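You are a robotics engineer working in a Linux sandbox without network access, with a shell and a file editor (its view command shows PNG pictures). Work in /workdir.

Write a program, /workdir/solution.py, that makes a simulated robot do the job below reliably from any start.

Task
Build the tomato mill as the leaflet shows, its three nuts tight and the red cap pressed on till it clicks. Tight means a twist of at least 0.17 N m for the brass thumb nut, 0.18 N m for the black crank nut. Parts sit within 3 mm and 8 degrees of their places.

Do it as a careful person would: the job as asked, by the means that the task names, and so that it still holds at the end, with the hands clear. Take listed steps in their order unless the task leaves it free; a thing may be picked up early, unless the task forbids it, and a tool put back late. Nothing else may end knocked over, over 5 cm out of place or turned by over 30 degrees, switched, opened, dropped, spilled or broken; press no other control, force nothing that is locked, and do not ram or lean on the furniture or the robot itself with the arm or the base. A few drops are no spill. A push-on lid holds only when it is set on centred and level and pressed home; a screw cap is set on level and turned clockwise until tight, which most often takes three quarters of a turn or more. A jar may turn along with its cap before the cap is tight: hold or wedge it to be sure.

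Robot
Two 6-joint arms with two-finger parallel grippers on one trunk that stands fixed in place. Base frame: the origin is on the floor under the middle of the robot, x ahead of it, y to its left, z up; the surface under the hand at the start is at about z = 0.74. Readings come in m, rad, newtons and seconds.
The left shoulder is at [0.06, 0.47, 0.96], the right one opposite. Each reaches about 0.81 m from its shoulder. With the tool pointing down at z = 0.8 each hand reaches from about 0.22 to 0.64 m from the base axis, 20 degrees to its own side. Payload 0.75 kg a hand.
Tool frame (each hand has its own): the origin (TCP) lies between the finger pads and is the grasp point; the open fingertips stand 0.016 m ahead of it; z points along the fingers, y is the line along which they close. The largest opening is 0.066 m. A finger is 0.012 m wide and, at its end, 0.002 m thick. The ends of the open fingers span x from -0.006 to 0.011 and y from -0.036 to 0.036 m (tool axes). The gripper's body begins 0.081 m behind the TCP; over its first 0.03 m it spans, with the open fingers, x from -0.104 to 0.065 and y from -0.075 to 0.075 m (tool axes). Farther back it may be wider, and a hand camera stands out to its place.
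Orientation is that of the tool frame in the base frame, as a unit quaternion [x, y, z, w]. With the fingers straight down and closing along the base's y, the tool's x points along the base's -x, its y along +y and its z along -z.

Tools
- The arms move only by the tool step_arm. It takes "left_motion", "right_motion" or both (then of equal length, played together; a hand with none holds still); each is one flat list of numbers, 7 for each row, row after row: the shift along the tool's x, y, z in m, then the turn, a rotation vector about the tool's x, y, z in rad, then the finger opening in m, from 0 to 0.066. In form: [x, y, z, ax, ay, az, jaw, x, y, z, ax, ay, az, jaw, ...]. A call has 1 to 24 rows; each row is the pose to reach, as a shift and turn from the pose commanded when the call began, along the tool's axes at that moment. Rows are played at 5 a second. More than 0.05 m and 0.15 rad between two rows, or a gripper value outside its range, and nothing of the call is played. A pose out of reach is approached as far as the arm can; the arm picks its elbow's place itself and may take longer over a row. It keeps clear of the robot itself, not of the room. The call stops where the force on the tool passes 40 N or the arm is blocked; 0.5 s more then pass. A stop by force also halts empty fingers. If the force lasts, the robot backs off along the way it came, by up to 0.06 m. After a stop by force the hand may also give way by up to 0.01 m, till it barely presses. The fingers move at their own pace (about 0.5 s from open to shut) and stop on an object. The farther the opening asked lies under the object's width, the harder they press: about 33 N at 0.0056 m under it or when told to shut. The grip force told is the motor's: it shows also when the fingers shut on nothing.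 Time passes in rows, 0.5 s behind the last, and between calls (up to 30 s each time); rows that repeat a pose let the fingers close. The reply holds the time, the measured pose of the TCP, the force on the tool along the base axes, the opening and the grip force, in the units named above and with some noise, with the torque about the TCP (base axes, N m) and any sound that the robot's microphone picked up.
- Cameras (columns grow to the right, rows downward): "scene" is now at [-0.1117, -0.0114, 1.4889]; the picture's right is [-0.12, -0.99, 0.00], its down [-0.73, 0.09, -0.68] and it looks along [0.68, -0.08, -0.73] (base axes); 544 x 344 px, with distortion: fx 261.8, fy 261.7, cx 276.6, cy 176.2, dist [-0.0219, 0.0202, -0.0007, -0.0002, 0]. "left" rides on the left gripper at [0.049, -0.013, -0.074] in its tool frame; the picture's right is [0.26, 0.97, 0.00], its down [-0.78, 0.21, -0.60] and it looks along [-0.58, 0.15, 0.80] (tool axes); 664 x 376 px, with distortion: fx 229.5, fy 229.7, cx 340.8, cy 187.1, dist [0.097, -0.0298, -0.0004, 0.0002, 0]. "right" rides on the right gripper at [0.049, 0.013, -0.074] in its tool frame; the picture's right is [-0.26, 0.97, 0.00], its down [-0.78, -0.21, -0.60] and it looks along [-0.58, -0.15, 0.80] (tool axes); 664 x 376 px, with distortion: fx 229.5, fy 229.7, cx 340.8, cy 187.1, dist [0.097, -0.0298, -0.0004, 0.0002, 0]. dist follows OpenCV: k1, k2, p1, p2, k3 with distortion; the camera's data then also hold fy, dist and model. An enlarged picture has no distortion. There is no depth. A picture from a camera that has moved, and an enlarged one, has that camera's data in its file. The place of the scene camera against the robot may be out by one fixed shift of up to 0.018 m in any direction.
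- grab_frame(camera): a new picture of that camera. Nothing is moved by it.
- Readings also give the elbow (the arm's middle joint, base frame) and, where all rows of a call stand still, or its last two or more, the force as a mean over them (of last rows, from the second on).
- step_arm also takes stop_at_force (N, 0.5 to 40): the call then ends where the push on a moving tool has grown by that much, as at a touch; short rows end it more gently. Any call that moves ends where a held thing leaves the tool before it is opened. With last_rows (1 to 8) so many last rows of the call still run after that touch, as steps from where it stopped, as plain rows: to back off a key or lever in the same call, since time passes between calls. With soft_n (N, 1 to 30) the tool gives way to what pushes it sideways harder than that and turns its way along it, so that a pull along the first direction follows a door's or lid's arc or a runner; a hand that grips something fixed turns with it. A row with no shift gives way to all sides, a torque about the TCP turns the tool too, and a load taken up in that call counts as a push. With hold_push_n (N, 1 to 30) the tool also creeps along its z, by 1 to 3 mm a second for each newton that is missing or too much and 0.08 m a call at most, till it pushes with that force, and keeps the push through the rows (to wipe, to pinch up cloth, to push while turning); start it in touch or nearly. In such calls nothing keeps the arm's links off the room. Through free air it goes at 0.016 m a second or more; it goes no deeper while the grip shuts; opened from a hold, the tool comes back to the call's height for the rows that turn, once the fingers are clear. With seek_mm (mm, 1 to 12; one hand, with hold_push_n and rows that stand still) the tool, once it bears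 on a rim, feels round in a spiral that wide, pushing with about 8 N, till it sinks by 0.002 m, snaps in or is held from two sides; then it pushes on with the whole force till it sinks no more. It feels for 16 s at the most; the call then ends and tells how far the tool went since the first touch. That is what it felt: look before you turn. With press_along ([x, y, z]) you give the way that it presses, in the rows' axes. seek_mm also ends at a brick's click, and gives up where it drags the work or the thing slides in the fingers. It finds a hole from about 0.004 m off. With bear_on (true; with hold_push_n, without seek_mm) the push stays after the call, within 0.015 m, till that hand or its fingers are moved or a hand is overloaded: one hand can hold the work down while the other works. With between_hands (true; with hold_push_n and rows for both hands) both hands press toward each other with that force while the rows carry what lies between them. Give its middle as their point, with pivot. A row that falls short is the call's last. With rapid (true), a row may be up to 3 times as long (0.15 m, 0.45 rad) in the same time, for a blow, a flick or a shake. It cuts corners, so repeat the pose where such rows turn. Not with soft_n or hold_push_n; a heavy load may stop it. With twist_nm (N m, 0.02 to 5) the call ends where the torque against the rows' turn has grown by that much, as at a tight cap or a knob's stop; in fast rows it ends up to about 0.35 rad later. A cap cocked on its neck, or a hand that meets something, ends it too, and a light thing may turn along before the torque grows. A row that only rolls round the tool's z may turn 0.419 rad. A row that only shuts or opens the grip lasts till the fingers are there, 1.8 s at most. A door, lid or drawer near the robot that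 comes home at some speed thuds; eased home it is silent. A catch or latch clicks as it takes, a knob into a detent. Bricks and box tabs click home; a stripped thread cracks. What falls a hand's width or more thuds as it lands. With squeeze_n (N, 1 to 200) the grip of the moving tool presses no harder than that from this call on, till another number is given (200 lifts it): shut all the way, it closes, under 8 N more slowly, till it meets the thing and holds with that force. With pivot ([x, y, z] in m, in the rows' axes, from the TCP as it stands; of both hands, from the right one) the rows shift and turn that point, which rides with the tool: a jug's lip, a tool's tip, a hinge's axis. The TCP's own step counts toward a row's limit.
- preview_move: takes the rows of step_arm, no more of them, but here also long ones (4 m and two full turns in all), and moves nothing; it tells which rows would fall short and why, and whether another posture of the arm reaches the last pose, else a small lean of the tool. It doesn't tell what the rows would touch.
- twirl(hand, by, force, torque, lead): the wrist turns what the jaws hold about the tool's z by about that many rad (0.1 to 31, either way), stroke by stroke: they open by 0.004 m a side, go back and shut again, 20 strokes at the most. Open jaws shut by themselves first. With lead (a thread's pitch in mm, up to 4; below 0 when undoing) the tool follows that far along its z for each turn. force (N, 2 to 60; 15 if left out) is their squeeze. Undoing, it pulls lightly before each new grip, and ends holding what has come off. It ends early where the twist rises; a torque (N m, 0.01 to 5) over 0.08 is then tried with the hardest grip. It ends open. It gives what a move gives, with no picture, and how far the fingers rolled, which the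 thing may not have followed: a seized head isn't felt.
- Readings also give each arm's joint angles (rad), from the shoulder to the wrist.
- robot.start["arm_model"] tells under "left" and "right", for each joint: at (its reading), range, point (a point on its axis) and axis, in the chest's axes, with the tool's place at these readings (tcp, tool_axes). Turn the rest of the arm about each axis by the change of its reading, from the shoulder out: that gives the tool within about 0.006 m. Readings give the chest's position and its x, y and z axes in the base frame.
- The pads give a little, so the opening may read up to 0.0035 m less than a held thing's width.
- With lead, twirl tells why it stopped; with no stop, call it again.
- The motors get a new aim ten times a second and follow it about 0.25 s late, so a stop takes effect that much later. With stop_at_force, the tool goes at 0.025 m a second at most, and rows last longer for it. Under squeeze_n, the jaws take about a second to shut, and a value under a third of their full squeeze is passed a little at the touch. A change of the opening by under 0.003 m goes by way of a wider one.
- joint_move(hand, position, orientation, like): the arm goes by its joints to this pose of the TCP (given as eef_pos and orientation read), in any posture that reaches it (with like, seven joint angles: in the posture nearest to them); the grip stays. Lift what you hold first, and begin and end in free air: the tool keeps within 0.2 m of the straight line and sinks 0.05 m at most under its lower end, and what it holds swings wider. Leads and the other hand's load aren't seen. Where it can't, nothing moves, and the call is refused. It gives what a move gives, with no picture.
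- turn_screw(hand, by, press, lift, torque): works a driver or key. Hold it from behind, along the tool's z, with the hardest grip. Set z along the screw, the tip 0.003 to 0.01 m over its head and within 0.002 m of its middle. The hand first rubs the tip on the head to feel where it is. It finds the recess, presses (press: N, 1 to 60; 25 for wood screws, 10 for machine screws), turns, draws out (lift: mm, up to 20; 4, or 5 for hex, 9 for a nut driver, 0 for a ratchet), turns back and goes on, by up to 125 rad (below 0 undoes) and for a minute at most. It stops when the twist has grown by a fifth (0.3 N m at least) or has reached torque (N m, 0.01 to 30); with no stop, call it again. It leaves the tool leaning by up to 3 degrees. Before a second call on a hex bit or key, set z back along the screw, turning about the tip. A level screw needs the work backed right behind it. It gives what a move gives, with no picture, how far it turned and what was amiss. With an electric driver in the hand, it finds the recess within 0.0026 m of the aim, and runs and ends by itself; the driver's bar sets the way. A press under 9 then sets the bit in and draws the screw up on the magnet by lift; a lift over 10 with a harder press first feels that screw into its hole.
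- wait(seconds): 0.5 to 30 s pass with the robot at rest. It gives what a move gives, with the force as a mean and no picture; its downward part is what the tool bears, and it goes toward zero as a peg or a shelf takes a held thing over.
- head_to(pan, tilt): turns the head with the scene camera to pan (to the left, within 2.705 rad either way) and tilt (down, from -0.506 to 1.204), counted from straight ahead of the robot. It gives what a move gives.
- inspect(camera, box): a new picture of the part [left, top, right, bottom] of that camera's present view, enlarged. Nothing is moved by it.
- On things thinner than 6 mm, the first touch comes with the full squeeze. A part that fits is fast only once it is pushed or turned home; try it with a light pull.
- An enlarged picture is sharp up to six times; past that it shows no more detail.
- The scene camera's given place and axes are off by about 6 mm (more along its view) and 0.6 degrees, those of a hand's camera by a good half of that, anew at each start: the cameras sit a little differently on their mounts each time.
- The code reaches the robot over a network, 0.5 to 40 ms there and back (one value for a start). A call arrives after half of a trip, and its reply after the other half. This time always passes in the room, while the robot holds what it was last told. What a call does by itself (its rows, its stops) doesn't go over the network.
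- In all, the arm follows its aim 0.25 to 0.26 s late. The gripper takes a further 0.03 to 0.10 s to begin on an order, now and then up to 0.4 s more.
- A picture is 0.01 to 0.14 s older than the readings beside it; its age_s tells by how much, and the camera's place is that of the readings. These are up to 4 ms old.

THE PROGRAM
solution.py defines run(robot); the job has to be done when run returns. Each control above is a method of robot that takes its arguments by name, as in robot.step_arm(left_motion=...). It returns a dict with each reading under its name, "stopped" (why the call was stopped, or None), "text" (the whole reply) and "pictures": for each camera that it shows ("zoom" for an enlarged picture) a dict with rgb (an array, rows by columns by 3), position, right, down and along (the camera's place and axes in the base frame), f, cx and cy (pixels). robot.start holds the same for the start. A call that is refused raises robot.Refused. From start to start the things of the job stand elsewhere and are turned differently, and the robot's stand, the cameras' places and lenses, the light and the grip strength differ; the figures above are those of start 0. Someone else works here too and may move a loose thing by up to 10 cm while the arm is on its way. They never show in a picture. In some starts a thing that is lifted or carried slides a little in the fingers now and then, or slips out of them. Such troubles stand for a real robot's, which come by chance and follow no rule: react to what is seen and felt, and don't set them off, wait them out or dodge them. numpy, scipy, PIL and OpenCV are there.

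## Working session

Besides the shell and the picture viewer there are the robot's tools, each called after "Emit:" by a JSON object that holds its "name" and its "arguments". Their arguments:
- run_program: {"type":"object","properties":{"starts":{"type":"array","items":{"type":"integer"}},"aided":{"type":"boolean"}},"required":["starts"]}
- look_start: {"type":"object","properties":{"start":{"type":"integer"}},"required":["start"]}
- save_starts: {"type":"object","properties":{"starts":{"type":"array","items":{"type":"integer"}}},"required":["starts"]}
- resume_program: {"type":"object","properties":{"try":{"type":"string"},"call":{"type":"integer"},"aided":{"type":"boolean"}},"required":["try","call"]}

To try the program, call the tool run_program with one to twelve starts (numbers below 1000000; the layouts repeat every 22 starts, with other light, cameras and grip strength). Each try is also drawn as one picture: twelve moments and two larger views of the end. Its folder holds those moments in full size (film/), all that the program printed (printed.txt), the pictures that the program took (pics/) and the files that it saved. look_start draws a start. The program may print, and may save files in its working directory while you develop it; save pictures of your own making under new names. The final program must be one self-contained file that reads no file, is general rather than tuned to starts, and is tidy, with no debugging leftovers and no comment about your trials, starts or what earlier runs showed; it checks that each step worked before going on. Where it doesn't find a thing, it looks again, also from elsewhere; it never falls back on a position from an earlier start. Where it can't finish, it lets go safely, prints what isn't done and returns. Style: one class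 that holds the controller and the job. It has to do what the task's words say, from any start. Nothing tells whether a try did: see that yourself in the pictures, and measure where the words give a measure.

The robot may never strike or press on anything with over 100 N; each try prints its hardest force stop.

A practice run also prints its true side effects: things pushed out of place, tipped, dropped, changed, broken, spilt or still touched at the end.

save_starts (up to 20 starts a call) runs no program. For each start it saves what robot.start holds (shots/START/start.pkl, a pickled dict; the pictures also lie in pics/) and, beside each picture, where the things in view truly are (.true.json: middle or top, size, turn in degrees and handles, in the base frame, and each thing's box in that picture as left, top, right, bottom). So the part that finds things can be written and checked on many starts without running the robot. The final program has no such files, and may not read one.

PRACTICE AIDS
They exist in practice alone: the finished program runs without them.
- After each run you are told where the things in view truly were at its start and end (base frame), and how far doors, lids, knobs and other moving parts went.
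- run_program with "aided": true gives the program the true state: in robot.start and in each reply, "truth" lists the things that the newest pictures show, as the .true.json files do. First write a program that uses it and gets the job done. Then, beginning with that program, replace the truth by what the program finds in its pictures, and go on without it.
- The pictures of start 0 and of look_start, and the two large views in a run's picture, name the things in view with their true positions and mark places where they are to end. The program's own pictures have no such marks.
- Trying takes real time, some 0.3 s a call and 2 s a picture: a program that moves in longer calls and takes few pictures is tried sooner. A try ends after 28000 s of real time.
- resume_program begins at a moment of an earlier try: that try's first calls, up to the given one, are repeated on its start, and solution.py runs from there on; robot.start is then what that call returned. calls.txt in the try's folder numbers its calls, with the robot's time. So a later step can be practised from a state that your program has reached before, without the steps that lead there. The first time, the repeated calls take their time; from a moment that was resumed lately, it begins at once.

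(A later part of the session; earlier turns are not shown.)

```bash
cd /workdir; ls; wc -l src/*.py dev/*.py; cat build.sh; ls runs | tail -20
```

```text
__pycache__
build.sh
dev
lg
mont.py
pics
runs
shots
solution.py
src
start0
v
   197 src/a_geometry.py
   175 src/b_shapes.py
   163 src/c_vision.py
   126 src/d_grasps.py
    99 src/e_tables.py
   107 src/f_find.py
   177 src/g_class.py
   219 src/h_look.py
   294 src/i_plan.py
   173 src/j_move.py
   290 src/k_hands.py
   217 src/m_job.py
    46 dev/ba.py
     7 dev/c1.py
     6 dev/ctl.py
     9 dev/d1.py
    18 dev/d2.py
    15 dev/d3.py
    30 dev/data.py
    48 dev/drv.py
    12 dev/ed.py
    10 dev/full.py
     9 dev/h1.py
    13 dev/h2.py
    17 dev/k1.py
    10 dev/k2.py
    13 dev/k3.py
    12 dev/k4.py
    15 dev/k5.py
    24 dev/k6.py
    27 dev/k7.py
    19 dev/k8.py
     9 dev/k9.py
    53 dev/kin.py
    11 dev/logs.py
  2237 dev/mill.py
    40 dev/p1.py
     9 dev/p2.py
    12 dev/p3.py
    13 dev/p4.py
    11 dev/p5.py
    12 dev/plot.py
   105 dev/shapes.py
    55 dev/smoke.py
     0 dev/smoke_patch.py
    14 dev/t1.py
    31 dev/t2.py
    44 dev/t3.py
    11 dev/t4.py
    42 dev/t5.py
    37 dev/t6.py
    20 dev/t7.py
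    16 dev/u1.py
     9 dev/u2.py
    19 dev/u3.py
    40 dev/u4.py
    41 dev/u5.py
    34 dev/u6.py
    51 dev/u7.py
    13 dev/u8.py
    13 dev/u9.py
   252 dev/vis.py
   138 dev/wrap.py
  5989 total
#!/bin/bash
cd /workdir; cat src/[a-y]_*.py > dev/mill.py; python -c "import sys; sys.path.insert(0,'dev'); import mill"
023_start12
023_start6
024_start12
024_start16
024_start18
024_start5
025_start0
026_start0
027_start22
027_start23
027_start27
027_start28
027_start34
027_start38
028_start22
028_start23
028_start27
028_start28
028_start34
028_start38
```

```bash
cd /workdir; cat src/a_*.py src/b_*.py
```

```text
"""Builds the tomato mill with two soft arms, guided by the head camera and the hand cameras.

All poses are 4 x 4 matrices in the base frame unless their name says otherwise. The head camera
finds the parts; every later picture refines one Kalman filter over the parts' poses and the
errors of the arms' readings. Each part is fetched by a planned grasp, measured in the fingers,
lowered into its seat and looked at again before the next step begins.
"""
from collections import namedtuple
from contextlib import suppress
from itertools import product
from types import SimpleNamespace

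import cv2
import numpy as np
from scipy.spatial import ConvexHull
from scipy.spatial.transform import Rotation

MM = 0.001
TABLE = 0.74
X, Y, Z = np.eye(3)


# ---------------------------------------------------------------- poses

def rot_x(a):
    c, s = np.cos(a), np.sin(a)
    return np.array([[1.0, 0, 0], [0, c, -s], [0, s, c]])


def rot_y(a):
    c, s = np.cos(a), np.sin(a)
    return np.array([[c, 0, s], [0, 1.0, 0], [-s, 0, c]])


def rot_z(a):
    c, s = np.cos(a), np.sin(a)
    return np.array([[c, -s, 0], [s, c, 0], [0, 0, 1.0]])


def rot(vector):
    return cv2.Rodrigues(np.array(vector, float))[0]


def rotvec(R):
    return Rotation.from_matrix(R).as_rotvec()


def pose(R=None, p=(0, 0, 0)):
    T = np.eye(4)
    if R is not None:
        T[:3, :3] = R
    T[:3, 3] = p
    return T


def shift(p):
    return pose(None, p)


def spin(a):
    return pose(rot_z(a))


def inv(T):
    return pose(T[:3, :3].T, -T[:3, :3].T @ T[:3, 3])


def apply(T, P):
    return np.asarray(P) @ T[:3, :3].T + T[:3, 3]


def norm(v):
    return np.linalg.norm(v, axis=-1)


def unit(v):
    return v / (norm(v)[..., None] + 1e-12)


def wrap(a, period=2 * np.pi):
    return (a + period / 2) % period - period / 2


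def heading(v):
    return np.arctan2(v[1], v[0])


def angle(u, v):
    return np.arccos(np.clip(unit(u) @ unit(v), -1, 1))


def twist(A, B):
    """The shift of the origin and the turn that lead from pose A to pose B."""
    return np.r_[B[:3, 3] - A[:3, 3], rotvec(B[:3, :3] @ A[:3, :3].T)]


def nudged(T, x, pivot=None):
    """T shifted by x[:3] and turned by x[3:] about the pivot, which is its origin by default."""
    pivot = T[:3, 3] if pivot is None else pivot
    R = rot(x[3:])
    return pose(R, pivot + x[:3] - R @ pivot) @ T


def lever(source, target):
    """Turns a small move about the point source into the same move about the point target."""
    A = np.eye(6)
    A[:3, 3:] = np.cross(np.eye(3), target - source).T
    return A


def gap_to_line(P, a, b):
    """How far the points P lie from the stretch between a and b."""
    t = np.clip(((P - a) * (b - a)).sum(axis=-1) / (norm(b - a) ** 2 + 1e-12), 0, 1)
    return norm(P - a - t[..., None] * (b - a))


def spread(*sigmas):
    """A covariance from six deviations: three in mm, three in degrees."""
    return np.diag(np.r_[np.array(sigmas[:3]) * MM, np.radians(sigmas[3:])] ** 2)


# ---------------------------------------------------------------- the arms

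SIDE = {'left': -1.0, 'right': 1.0}
OTHER = {'left': 'right', 'right': 'left'}
UPPER_ARM, FOREARM, HAND = np.array([0.05955, 0, 0.3]), 0.3, 0.1997
STRAIGHT = heading(UPPER_ARM[::-2])
JOINT_LOW = np.array([-0.9, -1.6, STRAIGHT + 0.3, -2.2, 0.12, -2.95])
JOINT_HIGH = np.array([2.2, 1.22, 2.75, 2.2, 2.12, 2.95])
OPEN = 0.066


def shoulder(hand):
    return np.array([0.06, -0.47 * SIDE[hand], 0.96])


def chain(hand, q):
    """The tool's pose, and the axis and a point on the axis of each joint."""
    s, base = SIDE[hand], shoulder(hand)
    waist = rot_z(s * q[0])
    elbow = base + waist @ rot_y(q[1]) @ UPPER_ARM
    forearm = waist @ rot_y(q[1] + q[2])
    wrist = elbow + forearm[:, 2] * FOREARM
    rolled = forearm @ rot_z(s * q[3])
    R = rolled @ rot_y(q[4]) @ rot_z(s * q[5])
    axes = np.array([s * Z, waist[:, 1], waist[:, 1], s * forearm[:, 2], rolled[:, 1], s * R[:, 2]])
    return pose(R, wrist + R[:, 2] * HAND), axes, np.array([base, base, elbow, wrist, wrist, wrist])


def forward(hand, q):
    return chain(hand, q)[0]


def jacobian(hand, q):
    T, axes, points = chain(hand, q)
    return np.vstack([np.cross(axes, T[:3, 3] - points).T, axes.T])


def inverse(hand, T):
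    """The joint angles for one or many tool poses, with the elbow up; NaN where they lie out of reach."""
    s, upper = SIDE[hand], np.hypot(UPPER_ARM[0], UPPER_ARM[2])
    x, y, z = np.moveaxis(T[..., :3, 3] - T[..., :3, 2] * HAND - shoulder(hand), -1, 0)
    cosine = (x * x + y * y + z * z - upper ** 2 - FOREARM ** 2) / (2 * upper * FOREARM)
    bend, waist = np.arccos(np.where(np.abs(cosine) < 1, cosine, np.nan)), np.arctan2(y, x)
    lift = np.arctan2(np.hypot(x, y), z) - np.arctan2(FOREARM * np.sin(bend), upper + FOREARM * cosine)
    cw, sw, cp, sp = np.cos(waist), np.sin(waist), np.cos(lift + bend), np.sin(lift + bend)
    forearm = np.stack([cw * cp, sw * cp, -sp, -sw, cw, 0 * cw, cw * sp, sw * sp, cp], axis=-1)
    M = forearm.reshape(*np.shape(x), 3, 3) @ T[..., :3, :3]
    return np.stack([s * waist, lift - STRAIGHT, bend + STRAIGHT, s * np.arctan2(M[..., 1, 2], M[..., 0, 2]),
                     np.arccos(np.clip(M[..., 2, 2], -1, 1)), s * np.arctan2(M[..., 2, 1], -M[..., 2, 0])], axis=-1)


def joint_loads(hand, q, force=np.zeros(3)):
    """The torques on the joints from the arm's own weight and from a force on the tool."""
    T, axes, points = chain(hand, q)
    places = np.array([0.35 * points[1] + 0.65 * points[2], (points[2] + points[3]) / 2,
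                       apply(T, [-0.01, 0, -0.105]), T[:3, 3]])
    forces = np.array([-7.8 * Z, -7.4 * Z, -7.6 * Z, force])
    borne = np.arange(6)[:, None] <= np.array([1, 3, 5, 5])
    moments = np.cross(places - points[:, None], forces)
    return np.einsum('jkx,jx,jk->j', moments, axes, borne)


def pointing(hand, p, tilt=0.0, roll=0.0, lean=0.0):
    """A tool pose at p that points down, tilted away from the shoulder and leaning to one side."""
    s = SIDE[hand]
    return pose(rot_z(heading(p - shoulder(hand))) @ rot_x(s * lean) @ rot_y(np.pi - tilt) @ rot_z(s * roll), p)


def camera_mount(hand):
    """The nominal pose of a hand's camera in its tool frame."""
    s = SIDE[hand]
    along = unit(np.array([-0.5770, -0.1528 * s, 0.8023]))
    down = unit(np.cross(along, [-0.2558 * s, 0.9667, 0]))
    return pose(np.c_[np.cross(down, along), down, along], [0.0485, 0.01285 * s, -0.0734])


# ---------------------------------------------------------------- shapes (built in mm, kept in m)

STUD, PIN = 93.7, 58.1
Shape = namedtuple('Shape', 'curves flanks cones blocks balls', defaults=([], [], [], [], []))


def join(*pieces):
    return Shape(*(sum(field, []) for field in zip(*pieces)))


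def curve(points, closed=False):
    P = np.array(points, float) * MM
    if closed:
        P = np.vstack([P, P[:1]])
    return Shape(curves=[(P, np.r_[0, np.cumsum(norm(np.diff(P, axis=0)))])])


def circle(r, z, x=0.0):
    a = np.linspace(0, 2 * np.pi, 96, endpoint=False)
    return curve(np.c_[x + r * np.cos(a), r * np.sin(a), np.full(96, z)], True)


def lathe(profile, x=0.0, rims=(), flanks=()):
    """A body of revolution; rims: corners that show as circles; flanks: stretches with an outline."""
    cones = [np.array([x, *a, *b]) * MM for a, b in zip(profile, profile[1:])]
    return join(Shape(cones=cones, flanks=[cones[i] for i in flanks]), *(circle(*profile[i], x) for i in rims))


def block(corners):
    planes = ConvexHull(np.array(corners, float) * MM).equations
    return Shape(blocks=[np.unique(planes.round(7), axis=0)])


def at_height(outline, z):
    return np.c_[outline, np.full(len(outline), z)]


def prism(outline, z0, z1, foot=False, uprights=False):
    low, top = at_height(outline, z0), at_height(outline, z1)
    return join(block(np.vstack([low, top])), curve(top, True), *[curve(low, True)] * foot,
                *[curve(ends) for ends in zip(low, top)] * uprights)


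def oblong(x0, x1, half):
    return np.array([(x1, half), (x0, half), (x0, -half), (x1, -half)], float)


def rounded(x0, x1, half, r):
    return np.array([corner + r * np.array([np.cos(a), np.sin(a)])
                     for i, corner in enumerate(oblong(x0 + r, x1 - r, half - r))
                     for a in np.linspace(0, np.pi / 2, 7) + i * np.pi / 2])


def post(x):
    return lathe([(7.4, 13), (7.4, 135.2), (3, 135.2), (3, 157), (2, 158), (0, 158)], x, (1, 4), (0, 2))


def tab(s):
    corners = np.array([(74, 11.9), (105.7, 11.9), (105.7, -11.9), (74, -11.9)]) * [s, 1]
    return join(block(np.vstack([at_height(corners, 63.3), at_height(corners, 65.8)])),
                curve(at_height(corners, 65.8)), circle(3.65, 65.8, STUD * s))


def blade(a):
    low = np.array([(12, 0, 0), (44.1, 0, 0)]) @ rot_z(a).T
    top = at_height(oblong(12, 44.3, 0.9), 20.3) @ rot_z(a + 0.368).T
    return join(block(np.vstack([low, top])), curve(top[[1, 0, 3, 2]]), curve([low[1], (top[0] + top[3]) / 2]))


def nut(r, top, height, knurl):
    return lathe([(0, 0), (8, 0), (8, knurl), (r, knurl), (r, height - 1), (top, height), (3.05, height), (0, height)],
                 rims=(1, 3, 5, 6), flanks=(1, 3))


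def finger(s, opening):
    tip = np.array([(-1, 0.2, 16), (8.6, 0.2, 16), (8.6, 1.85, 16), (-1, 1.85, 16)])
    run = np.array([(-22.5, 6, -44), (20.8, 6, -44), (20.8, 27.8, -44), (-22.5, 27.8, -44)]) - tip
    bulge = np.array([(x, y, z) for x, z in ((21, -48), (28, -57), (30, -62), (29, -69), (20, -73)) for y in (0, 30)])
    body, bulge, edge = ((P + [0, opening / 2 / MM, 0]) * [1, s, 1] for P in (
        np.vstack([tip, tip + 1.4 * run]), bulge, np.vstack([tip[0] + 0.9 * run[0], tip[:3], tip[2] + 0.7 * run[2]])))
    return join(block(body), block(bulge), curve(edge))


def fingers(opening):
    return join(finger(1, opening), finger(-1, opening))


SHAPES = {
    'stand': join(prism(rounded(-114.3, 114.3, 59.3, 24.9), 0, 13), post(STUD), post(-STUD),
                  lathe([(43.3, 13), (41.2, 17.5), (37.6, 13)], rims=(0, 1, 2))),
    'bowl': lathe([(0, 3.7), (32, 3.7), (48, 22), (57.4, 51.4), (61, 51.8), (52, 22), (33, 0)], rims=(1, 3, 4)),
    'hopper': join(tab(1), tab(-1),
                   lathe([(41.6, 0), (41.6, 2.9), (48.1, 2.9), (48.1, 10), (70.1, 65.8), (73.7, 65.8), (50.6, 10),
                          (50.6, 0), (41.6, 0)], rims=(1, 2, 4, 5), flanks=(5,))),
    'sieve': lathe([(46.9, 0), (46.9, 2.3), (8, 2.3), (8, 20), (3.6, 20), (0, 20)], rims=(1, 2, 3, 4), flanks=(2,)),
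    'rotor': join(lathe([(0, 19), (12.6, 19), (12.6, 24), (5.4, 24), (5.4, 71.9), (0, 71.9)], 0, (2, 4), (1, 3)),
                  prism(oblong(-3.4, 3.4, 3.4), 71.9, 79.8, uprights=True),
                  lathe([(3, 79.8), (3, 91), (2, 92), (0, 92)], rims=(2,), flanks=(0,)),
                  *(blade(k * np.pi / 2) for k in range(4))),
    'bridge': join(prism(oblong(-105.7, 105.7, 11.9), 0, 9.2, foot=True, uprights=True),
                   circle(5.9, 9.5), circle(3.4, 9.5, STUD), circle(3.4, 9.5, -STUD)),
    'crank': join(prism(rounded(-11.5, 67.8, 10, 7.6), 0, 8.8, foot=True),
                  curve(at_height(oblong(-3.8, 3.8, 3.8), 8.8), True),
                  lathe([(4.43, 8.8), (4.43, 45.6), (3.1, 45.6), (3.1, 53.9), (2.1, 54.9), (0, 54.9)],
                        PIN, (0, 1, 4), (0, 2))),
    'grip': lathe([(0, 0), (9.95, 0), (12.4, 9), (12.7, 18), (12.4, 27), (9.95, 36), (5.85, 36), (0, 36)],
                  rims=(1, 5, 6), flanks=(1, 2, 3, 4)),
    'brass': nut(12.6, 11.7, 13, 4.0),
    'black': nut(14.0, 13.5, 14, 4.0),
    'cap': lathe([(0, 0), (8.67, 0), (8.67, 12.85), (8, 14), (0, 14)], rims=(1, 2), flanks=(1,)),
}


def edges(shape, eye, spacing):
    """Points and tangents of a shape's edges and outlines, for an eye in the shape's frame."""
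    curves = list(shape.curves)
    for x, r0, z0, r1, z1 in shape.flanks:
        cosine = (r0 + (r1 - r0) * (eye[2] - z0) / (z1 - z0)) / (np.hypot(eye[0] - x, eye[1]) + 1e-9)
        if abs(cosine) < 0.97:
            for a in np.arctan2(eye[1], eye[0] - x) + np.arccos(cosine) * np.array([1, -1]):
                ends = np.array([[x + r * np.cos(a), r * np.sin(a), z] for r, z in ((r0, z0), (r1, z1))])
                curves.append((ends, np.array([0, np.hypot(r1 - r0, z1 - z0)])))
    points, tangents = [], []
    for P, run in curves:
        count = max(int(run[-1] / spacing), 12 if len(P) > 40 else 1)
        at = (np.arange(count) + 0.5) * run[-1] / count
        i = np.searchsorted(run, at) - 1
        tangents.append(unit(P[i + 1] - P[i]))
        points.append(P[i] + tangents[-1] * (at - run[i])[:, None])
    return np.vstack(points), np.vstack(tangents)


def hidden(shape, P, eye, slack):
    """Which of the points P the shape hides from the eye; a slack below 0 swells its blocks."""
    D = eye - P
    near = 0.8 * MM / norm(D)
    found = np.zeros(len(P), bool)
    with np.errstate(divide='ignore', invalid='ignore'):
        for x, r0, z0, r1, z1 in shape.cones:
            px, py = P[:, 0] - x, P[:, 1]
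            if z0 == z1:
                t = (z0 - P[:, 2]) / D[:, 2]
                r = np.hypot(px + t * D[:, 0], py + t * D[:, 1])
                found |= (t > near) & (t < 1) & (r > min(r0, r1)) & (r < max(r0, r1))
                continue
            slope = (r1 - r0) / (z1 - z0)
            r, dr = r0 - 0.05 * MM + slope * (P[:, 2] - z0), slope * D[:, 2]
            a = D[:, 0] ** 2 + D[:, 1] ** 2 - dr ** 2
            b = px * D[:, 0] + py * D[:, 1] - r * dr
            root = np.sqrt(b * b - a * (px * px + py * py - r * r))
            for t in ((-b - root) / a, (-b + root) / a):
                z = P[:, 2] + t * D[:, 2]
                found |= (t > near) & (t < 1) & (z > min(z0, z1)) & (z < max(z0, z1))
        for planes in shape.blocks:
            rate = D @ planes[:, :3].T
            t = -(P @ planes[:, :3].T + planes[:, 3] + slack) / rate
            enter, leave = np.where(rate < 0, t, 0).max(axis=1), np.where(rate >= 0, t, 1).min(axis=1)
            found |= np.maximum(enter, 0) < np.minimum(leave, 1)
    for balls in shape.balls:
        found |= np.any(gap_to_line(balls[:, None, :3], P, eye) < balls[:, 3:], axis=0)
    return found


def distance(shape, P):
    """How far the points P, in the shape's frame, lie from its surface."""
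    least = np.full(len(P), np.inf)
    for x, r0, z0, r1, z1 in shape.cones:
        r, z, dr, dz = np.hypot(P[:, 0] - x, P[:, 1]) - r0, P[:, 2] - z0, r1 - r0, z1 - z0
        t = np.clip((r * dr + z * dz) / (dr * dr + dz * dz), 0, 1)
        least = np.minimum(least, np.hypot(r - t * dr, z - t * dz))
    for planes in shape.blocks:
        least = np.minimum(least, (P @ planes[:, :3].T + planes[:, 3]).max(axis=1))
    return least
```

```bash
cd /workdir; cat src/c_*.py src/d_*.py src/e_*.py
```

```text
# ---------------------------------------------------------------- pictures
# A body is a pair of a shape and its pose. Screens are bodies that only hide others.

def make_picture(rgb, f, centre, eye):
    """An undistorted picture; eye is the camera's pose in the frame that bodies are given in."""
    log = np.log(cv2.GaussianBlur(rgb.astype(np.float32), (0, 0), 0.8) + 14)
    grey = log.mean(axis=2, keepdims=True)
    return SimpleNamespace(rgb=rgb, f=f, centre=np.array(centre), eye=eye, size=np.array(rgb.shape[1::-1]),
                           image=grey + 2.0 * cv2.GaussianBlur(log - grey, (0, 0), 0.7), half=None, field=None)


def halved(picture):
    if picture.half is None:
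        picture.half = make_picture(cv2.pyrDown(picture.rgb), picture.f / 2, picture.centre / 2, None)
    picture.half.eye = picture.eye
    return picture.half


def project(picture, P):
    C = apply(inv(picture.eye), P)
    return picture.centre + picture.f * C[..., :2] / np.maximum(C[..., 2:], 1e-4), C[..., 2]


def on_plane(picture, uv, z):
    """Where the rays through the pixels uv meet the level plane at height z."""
    ray = ((np.asarray(uv) - picture.centre) / picture.f) @ picture.eye[:3, :2].T + picture.eye[:3, 2]
    return picture.eye[:3, 3] + ray * (z - picture.eye[2, 3]) / np.minimum(ray[..., 2:], -1e-3)


def outline(picture, bodies, screens=(), pixels=5.0, margin=3):
    """The bodies' visible edge points: in space, in the picture, and their normals there."""
    eye, found = picture.eye[:3, 3], []
    for shape, T in bodies:
        local = apply(inv(T), eye)
        depth = max(0.05, min(norm(P[0] - local) for P, _ in shape.curves))
        P, tangent = edges(shape, local, pixels * depth / picture.f)
        found.append((apply(T, P), tangent @ T[:3, :3].T))
    P, tangent = (np.vstack(x) for x in zip(*found))
    uv, depth = project(picture, P)
    along = (project(picture, P + 1e-4 * tangent)[0] - uv) * depth[:, None] / (1e-4 * picture.f)
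    keep = (depth > 0.02) & np.all((uv > margin) & (uv < picture.size - 1 - margin), axis=1) & (norm(along) > 0.25)
    for group, slack in ((bodies, 0.2 * MM), (screens, -1.0 * MM)):
        for shape, T in group:
            if keep.any():
                keep[keep] = ~hidden(shape, apply(inv(T), P[keep]), apply(inv(T), eye), slack)
    return P[keep], uv[keep], unit(along[keep])[:, ::-1] * [1, -1]


def steps_across(picture, uv, normal, reach=7):
    """Strength and sub-pixel offset of the picture's edges along each normal."""
    s = np.arange(-reach - 2, reach + 3)
    line, side = uv[:, None] + s[:, None] * normal[:, None], (normal[:, ::-1] * [1, -1])[:, None]
    profile = sum(cv2.remap(picture.image, (line + k * side).astype(np.float32), None, cv2.INTER_LINEAR,
                            borderMode=cv2.BORDER_REPLICATE) for k in (-1.5, 0, 1.5)) / 3
    slope = norm(profile[:, 2:] - profile[:, :-2])
    a, b, c = slope[:, :-2], slope[:, 1:-1], slope[:, 2:]
    peak, strength = (b > a) & (b >= c), np.maximum(b - 0.035, 0)
    offset = s[2:-2] + np.where(peak, 0.5 * (a - c) / np.minimum(a - 2 * b + c, -1e-9), 0)
    return np.where(peak, strength / (strength + 0.1), 0), offset


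Fit = namedtuple('Fit', 'move information share count')


def fit(pictures, bodies, pivot, prior, screens=(), reaches=(6, 4, 3, 2), start=np.zeros(6)):
    """Moves the bodies as one, about the pivot, till their edges meet those of the pictures.

    prior is the covariance of the move. share tells how many of the count edge points were met."""
    move, stiffness = np.array(start, float), np.linalg.inv(prior)
    for reach in reaches:
        moved, terms = [(shape, nudged(T, move, pivot)) for shape, T in bodies], []
        scale = 2 ** max(0, int(np.ceil(np.log2(reach / 6))))
        for picture in pictures:
            for _ in range(scale.bit_length() - 1):
                picture = halved(picture)
            P, uv, normal = outline(picture, moved, screens)
            if len(P) >= 4:
                C = apply(inv(picture.eye), P)
                slope = np.c_[normal, -(normal * C[:, :2]).sum(1) / C[:, 2]] * (picture.f / C[:, 2:])
                slope = slope @ picture.eye[:3, :3].T
                terms.append((np.c_[slope, np.cross(P - pivot - move[:3], slope)], *steps_across(picture, uv, normal)))
        if not terms:
            if scale > 1:
                continue
            return Fit(np.zeros(6), np.zeros((6, 6)), 0.0, 0)
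        J, strength, offset = (np.vstack(x) for x in zip(*terms))
        step, each = np.zeros(6), np.arange(len(J))
        for width in reach / scale * np.array([1.0, 0.8, 0.6, 0.5, 0.5]):
            miss = offset - (J @ step)[:, None]
            score = strength * np.exp(-0.5 * (miss / width) ** 2)
            best = each, score.argmax(axis=1)
            weight = score[best] / (1 + (miss[best] / width) ** 2)
            information = J.T @ (J * weight[:, None])
            step = np.linalg.solve(information + stiffness, J.T @ (weight * offset[best]) - stiffness @ move)
        move = np.r_[move[:3] + step[:3], rotvec(rot(step[3:]) @ rot(move[3:]))]
    met = (np.abs(miss[best]) < np.maximum(1.2, 0.27 * MM * norm(J[:, :3]))) & (strength[best] > 0.2)
    return Fit(move, information, float(met.mean()), len(J))


def directions(picture):
    """The picture's edge directions as doubled angles, saturating with contrast."""
    if picture.field is None:
        gx, gy = (cv2.Sobel(picture.image, cv2.CV_32F, i, 1 - i, scale=0.25) for i in (1, 0))
        xx, yy, xy = (gx * gx).sum(2), (gy * gy).sum(2), (gx * gy).sum(2)
        picture.field = cv2.GaussianBlur(np.dstack([xx - yy, 2 * xy]) / (xx + yy + 0.15 ** 2)[..., None], (0, 0), 1.0)
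    return picture.field


def doubled(normal):
    return np.c_[normal[:, 0] ** 2 - normal[:, 1] ** 2, 2 * normal[:, 0] * normal[:, 1]]


def agreement(picture, bodies, screens=()):
    """How well the picture's edges run along the bodies' outline, from -1 to 1."""
    _, uv, normal = outline(picture, bodies, screens, pixels=2.5)
    u, v = np.round(uv).astype(int).T
    return float((directions(picture)[v, u] * doubled(normal)).sum() / max(len(uv), 8))


def slide(picture, bodies, reach, screens=(), count=3):
    """The best scores and shifts, in pixels and within reach, of the bodies' outline over the picture."""
    uv, scale = outline(picture, bodies, margin=-reach)[1], 1
    while len(uv) and np.ptp(uv, axis=0).max() / scale > 130 and scale < 4:
        picture, scale = halved(picture), 2 * scale
    reach = int(reach / scale) + 1
    _, uv, normal = outline(picture, bodies, screens, pixels=2.5, margin=-reach // 2)
    if len(uv) < 4:
        return []
    cell, pad = np.round(uv).astype(int), 2 * reach + 2
    low = cell.min(axis=0)
    template = np.zeros((*(np.ptp(cell, axis=0) + 1)[::-1], 2), np.float32)
    np.add.at(template, (cell[:, 1] - low[1], cell[:, 0] - low[0]), doubled(normal) / len(uv))
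    u, v = low + pad - reach
    window = np.pad(directions(picture), ((pad, pad), (pad, pad), (0, 0)))[
        v:v + template.shape[0] + 2 * reach, u:u + template.shape[1] + 2 * reach]
    score = cv2.matchTemplate(window, template, cv2.TM_CCORR)
    v, u = np.nonzero(score >= cv2.dilate(score, np.ones((5, 5), np.uint8)))
    return [(score[v[i], u[i]], (np.array([u[i], v[i]]) - reach) * scale) for i in np.argsort(-score[v, u])[:count]]


def surprise(found, prior):
    return found.move @ np.linalg.solve(prior, found.move)


def merit(found, prior):
    return found.share - 0.003 * surprise(found, prior)


def match(picture, bodies, pivot, prior, screens=(), count=3):
    """Like fit, but first searches the picture as far as the prior allows."""
    uv, depth = project(picture, pivot)
    gain = np.c_[np.eye(2), -(uv - picture.centre) / picture.f] @ picture.eye[:3, :3].T * picture.f / max(depth, 0.02)
    blur = gain @ prior[:3, :3] @ gain.T + np.eye(2)
    reach = min(3.0 * np.sqrt(np.linalg.eigvalsh(blur)[1]), 150)
    starts = [np.zeros(2)] + [by for _, by in slide(picture, bodies, int(reach), screens, count)] * bool(reach > 5)
    size = max(norm(apply(T, P) - pivot).max() for shape, T in bodies for P, _ in shape.curves)
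    swing = 2.5 * np.sqrt(np.trace(prior[3:, 3:])) * size * picture.f / max(depth, 0.02)
    reaches = [(5, 4, 3, 2, 2)] + [(r, r / 2, r / 2, 6, 4, 3, 2, 2) for r in (12, 24, 48) if r < 1.5 * swing]
    fits = [fit([picture], bodies, pivot, prior, screens, steps, prior[:, :3] @ gain.T @ np.linalg.solve(blur, by))
            for by in starts for steps in reaches]
    return max(fits, key=lambda found: merit(found, prior))


# ---------------------------------------------------------------- grasps

# pose: the tool in the part's frame; final: good enough to mount the part with, not just to move it.
Grasp = namedtuple('Grasp', 'pose width opening tilt final cost')
Transfer = namedtuple('Transfer', 'cost hand grasp turn')
TILTS = (0.0, 0.15, 0.3, 0.45, 0.6, 0.7, 0.8, 0.9, 1.0, 1.1, -0.2)
EASY_MARGINS = np.array([0.2, 0.2, 0.45, 0.5, 0.53, 0.6, 0.2, 0.2, 0.3, 0.5, 0.15, 0.6])
LEAST_MARGINS = np.tile([0.06, 0.02, 0.05, 0.1, 0.04, 0.08], 2)
STAND_OFF, LIFT = 0.055, 0.04


def pinch(point, azimuth, tilt, lean=0.0, depth=6.0, floor=1.5):
    """The tool's pose with its pads on a point (mm) at depth behind the tips, and the tips above floor."""
    R = rot_z(azimuth) @ rot_x(lean) @ rot_y(np.pi - tilt)
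    p = np.array(point, float) - R @ [np.clip(8 * abs(tilt), 0, 3), 0, 16 - depth]
    lowest = min((p + R @ [x, 0, 16])[2] for x in (-1, 8.6))
    return pose(R, (p + max(0.0, floor - lowest) * Z) * MM)


def grasps(kind):
    """The ways to take a part that stands upright."""
    found = []

    def add(point, width, azimuths=(0.0,), steepest=0.8, room=18, cost=0.0, **how):
        for azimuth, tilt in product(azimuths, TILTS):
            found.append(Grasp(pinch(rot_z(azimuth) @ point if 'lean' in how else point, azimuth, tilt, **how),
                               width * MM, (width + room) * MM, tilt, abs(tilt) <= steepest, cost + 1.5 * tilt ** 2))

    if kind == 'bowl':
        for s in (1, -1):
            add((0, 56.5 * s, 43), 4, room=26, lean=-0.29 * s, depth=8)
    elif kind == 'hopper':
        for s, azimuth in product((1, -1), (-0.6, -0.3, 0.0, 0.3, 0.6)):
            add((0, 68.2 * s, 56), 3, [azimuth], room=26, cost=azimuth ** 2, lean=-0.38 * s, depth=9)
    elif kind == 'sieve':
        add((0, 0, 13), 16, steepest=0.3, depth=7, floor=5)
    elif kind == 'rotor':
        add((0, 0, 60), 10.8, np.arange(6) * np.pi / 12, depth=9)
    elif kind == 'bridge':
        for x in (-40, 0, 25, 60):
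            add((x, 0, 5), 24, cost=((x - 25) / 60) ** 2, depth=4)
        for lean in (-0.12, 0.12):
            add((0, 0, 7), 24, steepest=-1, cost=2.0, lean=lean, depth=4)
    elif kind == 'crank':
        add((24, 0, 5), 20, [np.pi], depth=4)
        add((28, 0, 5), 20, [0.0], cost=0.5, depth=4)
        add((PIN, 0, 32), 8.9, np.arange(24) * np.pi / 12, cost=2.0, depth=8)
    elif kind == 'grip':
        add((0, 0, 21), 25, depth=8)
        add((0, 0, 29), 24, steepest=-1, cost=1.0, depth=5)
    elif kind == 'cap':
        add((0, 0, 8), 17.3, steepest=0.45, floor=2.5)
    else:
        add((0, 0, 8.8), 24.9 if kind == 'brass' else 27.5, steepest=0, floor=2.5)
    return found


def backed(T, far=STAND_OFF):
    """Where one or many tool poses are come to from: back along the fingers, or more steeply if they slant much."""
    back = -T[..., :3, 2]
    rise = np.clip((0.8 - back[..., 2:]) * 6, 0, 1.2) * (back[..., 2:] > 0.45)
    moved = np.array(T)
    moved[..., :3, 3] += far * unit(back + rise * Z)
    return moved


def finger_balls():
    """Balls (x, y, z, radius in mm) that fill one finger, counted from its pad."""
    balls = []
    for t, count in ((0.025, 3), (0.12, 3), (0.24, 3), (0.38, 3), (0.56, 3), (0.8, 3), (1.1, 2), (1.4, 2)):
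        r = 0.8 + 10.1 * t
        balls += [(x, 1.0 + 15.9 * t, 16 - 60 * t, r) for x in np.linspace(r - 1 - 21.5 * t, 8.6 + 12.2 * t - r, count)]
    return np.array(balls)


FINGER_BALLS = finger_balls() * MM
BODY_BALLS = np.array([(x, y, -97, 16) for x in (-21, 6) for y in np.linspace(-61, 61, 7)]
                      + [(x, 0, z, 26) for x in (-42, -62, -82) for z in (-102, -130)]
                      + [(46, y, z, 23) for y in (-16, 16) for z in (-90, -112)]
                      + [(0, 0, z, 42) for z in (-135, -165, -200)]) * MM
DECK = block([(x, y, z) for x in (-300, 175) for y in (-700, 700) for z in (0, 833)])


def nimbleness(radius):
    """The gaps round the fingertips' small balls count for more: they are led more closely."""
    return np.clip(6 * MM / radius, 1, 5)


def part_balls(shape):
    points = edges(shape, np.array([9.0, 0, 0]), 0.014)[0]
    return np.c_[points, np.full(len(points), 6 * MM)]


def posture_cost(q):
    """Grows as an arm stretches, folds, or nears a joint's limit or the wrist's singularity."""
    margins = np.concatenate([q - JOINT_LOW, JOINT_HIGH - q], axis=-1)
    cost = 2.0 * np.sum(np.clip(1 - margins / EASY_MARGINS, 0, 1) ** 2, axis=-1)
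    cost += 0.15 * q[..., 3] ** 2 + 0.03 * q[..., 5] ** 2 + 6 * np.clip(2 - (margins / LEAST_MARGINS).min(axis=-1), 0, 1)
    return np.where(np.all(margins > LEAST_MARGINS, axis=-1), cost, np.inf)


def spine(kind, T):
    """The ends of the line along a part's footprint; the footprint lies within half_width of it."""
    kind = KINDS[kind]
    return [(T @ [kind.middle + s * (kind.radius - kind.half_width), 0, 0, 1])[..., :2] for s in (1, -1)]


def middle_of(kind, T):
    return apply(T, [KINDS[kind].middle, 0, KINDS[kind].height / 2])


def girth(kind):
    return np.hypot(KINDS[kind].radius, KINDS[kind].height / 2)


def depth_doubt(kind, ray):
    """A part that is a little larger than its model looks nearer; ray leads from the camera to it."""
    along = np.r_[ray * (0.005 + 0.2 * MM / girth(kind)), 0, 0, 0]
    return np.outer(along, along)


def spins(period):
    """Turns about z in steps of period, or all round if that is 0."""
    return np.array([spin(a) for a in np.arange(0, 2 * np.pi - 1e-6, period or np.pi / 18)])


# ---------------------------------------------------------------- what is known beforehand

PARTS = {'stand': 'stand', 'bowl': 'bowl', 'hopper': 'hopper', 'sieve': 'sieve', 'rotor': 'rotor',
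         'bridge': 'bridge', 'first brass nut': 'brass', 'second brass nut': 'brass', 'crank': 'crank',
         'black nut': 'black', 'grip': 'grip', 'cap': 'cap'}

# turn: the angle after which a part looks the same again, 0 for a round one; weight in N.
Kind = namedtuple('Kind', 'radius half_width height middle turn weight colour')
KINDS = {
    'stand': Kind(0.122, 0.068, 0.158, 0.0, np.pi, 0.0, 'green'),
    'bowl': Kind(0.061, 0.061, 0.052, 0.0, 0.0, 2.0, 'red'),
    'hopper': Kind(0.107, 0.074, 0.066, 0.0, np.pi, 2.0, 'grey'),
    'sieve': Kind(0.047, 0.047, 0.020, 0.0, 0.0, 0.7, 'grey'),
    'rotor': Kind(0.045, 0.045, 0.092, 0.0, np.pi / 2, 0.8, 'grey'),
    'bridge': Kind(0.107, 0.014, 0.010, 0.0, np.pi, 1.0, 'green'),
    'crank': Kind(0.041, 0.011, 0.055, 0.028, 2 * np.pi, 0.5, 'green'),
    'grip': Kind(0.013, 0.013, 0.036, 0.0, 0.0, 0.1, 'brown'),
    'brass': Kind(0.013, 0.013, 0.013, 0.0, 0.0, 0.2, 'yellow'),
    'black': Kind(0.014, 0.014, 0.014, 0.0, 0.0, 0.1, 'black'),
    'cap': Kind(0.009, 0.009, 0.014, 0.0, 0.0, 0.05, 'red'),
}

# Ranges of redness, blueness and brightness, as logarithms against the table's wood.
COLOURS = {
    'green': ((-9, -0.25), (-9, 9), (-9, 9)),
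    'red': ((0.36, 9), (-0.05, 9), (-9, 9)),
    'yellow': ((-0.1, 0.4), (-9, -0.38), (-9, 9)),
    'grey': ((-0.25, -0.02), (0.09, 9), (-0.9, 0.15)),
    'brown': ((0.1, 0.6), (-0.4, 0.2), (-9, -0.85)),
    'black': ((-0.25, 0.08), (0.05, 9), (-9, -0.65)),
    'white': ((-0.25, -0.04), (0.12, 9), (-0.35, 9)),
}
TABLE_AREA = np.array([[0.19, -0.72], [0.76, 0.68]])

# An arm's errors: joint offsets, joint flex per N m, shifts of its base and its tip, and a local rest.
ERROR_GROUPS = (6, 12, 15, 18)
ARM_DOUBT = np.diag(np.r_[np.radians([1, 1, 1, 2.5, 2.5, 2.5]), np.radians([0, 0.15, 0.3, 0.6, 0.6, 0]), [2 * MM] * 6,
                          [1.0 * MM] * 3, np.radians([0.18] * 3)] ** 2)
POSTURE_SCALE = np.array([1.0, 1.0, 1.0, 0.7, 0.7, 0.4])
HEAD_DOUBT = spread(10, 10, 10, 0.7, 0.7, 0.7)

# How far beyond a joint's reading its aim must lie: per N m of load, at rest, and against the friction.
DRIVE = np.array([[-13, 0, 4.5], [-2.7, 0, 3.3], [-3, 0, 3.4], [-14.5, 0, 0.6], [-11, 0, 0.6], [-20, -6, 0]]) * 1e-3
DRIVE_DOUBT = np.array([[0, 1, 1.5], [0.6, 2, 0.7], [0.6, 2, 0.7], [2, 1.5, 0], [2, 1.5, 0], [0, 2, 0]]) * 1e-3
DRIVE_DRIFT, DRIVE_NOISE = np.diag([0, 0.9e-3, 0.05e-3]) ** 2, 2e-3
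WRIST, FLICK = np.arange(6) > 2, 0.026 * np.eye(6)[5]
FINE = np.array([0.3 * MM, 0.3 * MM, 0.6 * MM, 0.007, 0.007, 0.006])

# Where the right hand looks over the table from (the left one mirrors it): place, tilt, roll, lean.
SURVEY = [((0.28, -0.40, 1.03), 0.35, -0.4, 0.3), ((0.50, -0.36, 1.06), 0.1, -1.9, 0.0),
          ((0.56, -0.21, 1.08), 0.5, -2.6, 0.0), ((0.40, -0.20, 1.04), -0.1, -0.6, -0.4),
          ((0.32, -0.08, 1.04), 0.05, 0.9, 0.0), ((0.46, -0.04, 1.07), 0.5, 2.3, 0.2),
          ((0.34, -0.24, 1.06), 0.1, 0.3, 0.3)]
PARKED = np.array([-0.05, -0.55, 2.1, 0.0, 1.55, 0.0])


SHAPE_DOUBT = spread(0.2, 0.2, 0.3, 0.2, 0.2, 0.2)
HELD_DOUBTS = [spread(0.7, 0.4, 0.5, 0.4, 0.6, 0.4), spread(2, 0.6, 2, 3, 5, 2), spread(6, 1, 6, 8, 15, 5)]
TABLE_SLIP, MILL_SLIP, CRANK_TURN = spread(12, 12, 0, 0, 0, 8), spread(4, 4, 0, 0, 0, 2.5), spread(0, 0, 0, 0, 0, 9)
PADS = np.array([0, 0, 9 * MM])
LEAST_SHARE, LEAST_SCORE = 0.5, 0.35
TOUCH, BEARING, LEAD, WAIST_LEAD = 4.0, 8.0, 0.011, 0.095
PITCH, TIGHT = 1.0 * MM, 0.26
ROLLS, NUT_OPENING, NUT_GRASP = np.linspace(-2.7, 2.7, 19), 0.038, 0.0205
RAISED = np.array([0, -0.08, 1.46, 0, 1.6, 0])

# Where each part goes, in mm: the part that it is placed by and its place on that one; the heights above that
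# place at which it is clear of the mill, first meets something and counts as in; the points that have to mate.
Seat = namedtuple('Seat', 'support place clear entry floor points')
CENTRE, HOLES = [(0, 0, 0)], np.array([(STUD, 0, 0), (-STUD, 0, 0)])
SEATS = {
    'bowl': Seat('stand', (0, 0, 13), 50, 5, 2.5, CENTRE),
    'hopper': Seat('stand', (0, 0, 71.9), 60, 22.8, 3, HOLES + (0, 0, 63.3)),
    'sieve': Seat('hopper', (0, 0, 2.9), 85, 9, 2.5, CENTRE),
    'rotor': Seat('sieve', (0, 0, 4.3), 85, 16, 2.5, CENTRE),
    'bridge': Seat('stand', (0, 0, 138.1), 55, 19.9, 3, HOLES),
    'first brass nut': Seat('stand', (STUD, 0, 147.7), 35, 10.3, 8.3, CENTRE),
    'second brass nut': Seat('stand', (-STUD, 0, 147.7), 35, 10.3, 8.3, CENTRE),
    'crank': Seat('rotor', (0, 0, 71.9), 45, 20.1, 2.5, CENTRE),
    'black nut': Seat('rotor', (0, 0, 80.7), 35, 11.3, 9.3, CENTRE),
    'grip': Seat('crank', (PIN, 0, 8.8), 65, 46.1, 2.5, CENTRE),
    'cap': Seat('crank', (PIN, 0, 45.6), 30, 9.3, 3, CENTRE),
}


def built_place(name):
    """Where a part belongs in the stand's frame, with the crank along its x."""
    return np.array(SEATS[name].place) * MM + built_place(SEATS[name].support) if name in SEATS else np.zeros(3)


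def workability(sites):
    """The reach that is to spare, for one or many poses of the stand.

    Each nut needs one arm straight above it, and the other arm has to get at the crank."""
    ranges = np.array([[norm((sites @ [x * MM, 0, 0, 1])[..., :2] - shoulder(hand)[:2]) for hand in SIDE]
                       for x in (0, STUD, -STUD)])
    return np.minimum(0.552 - ranges.min(axis=1).max(axis=0), 0.70 - ranges[0].max(axis=0))
```

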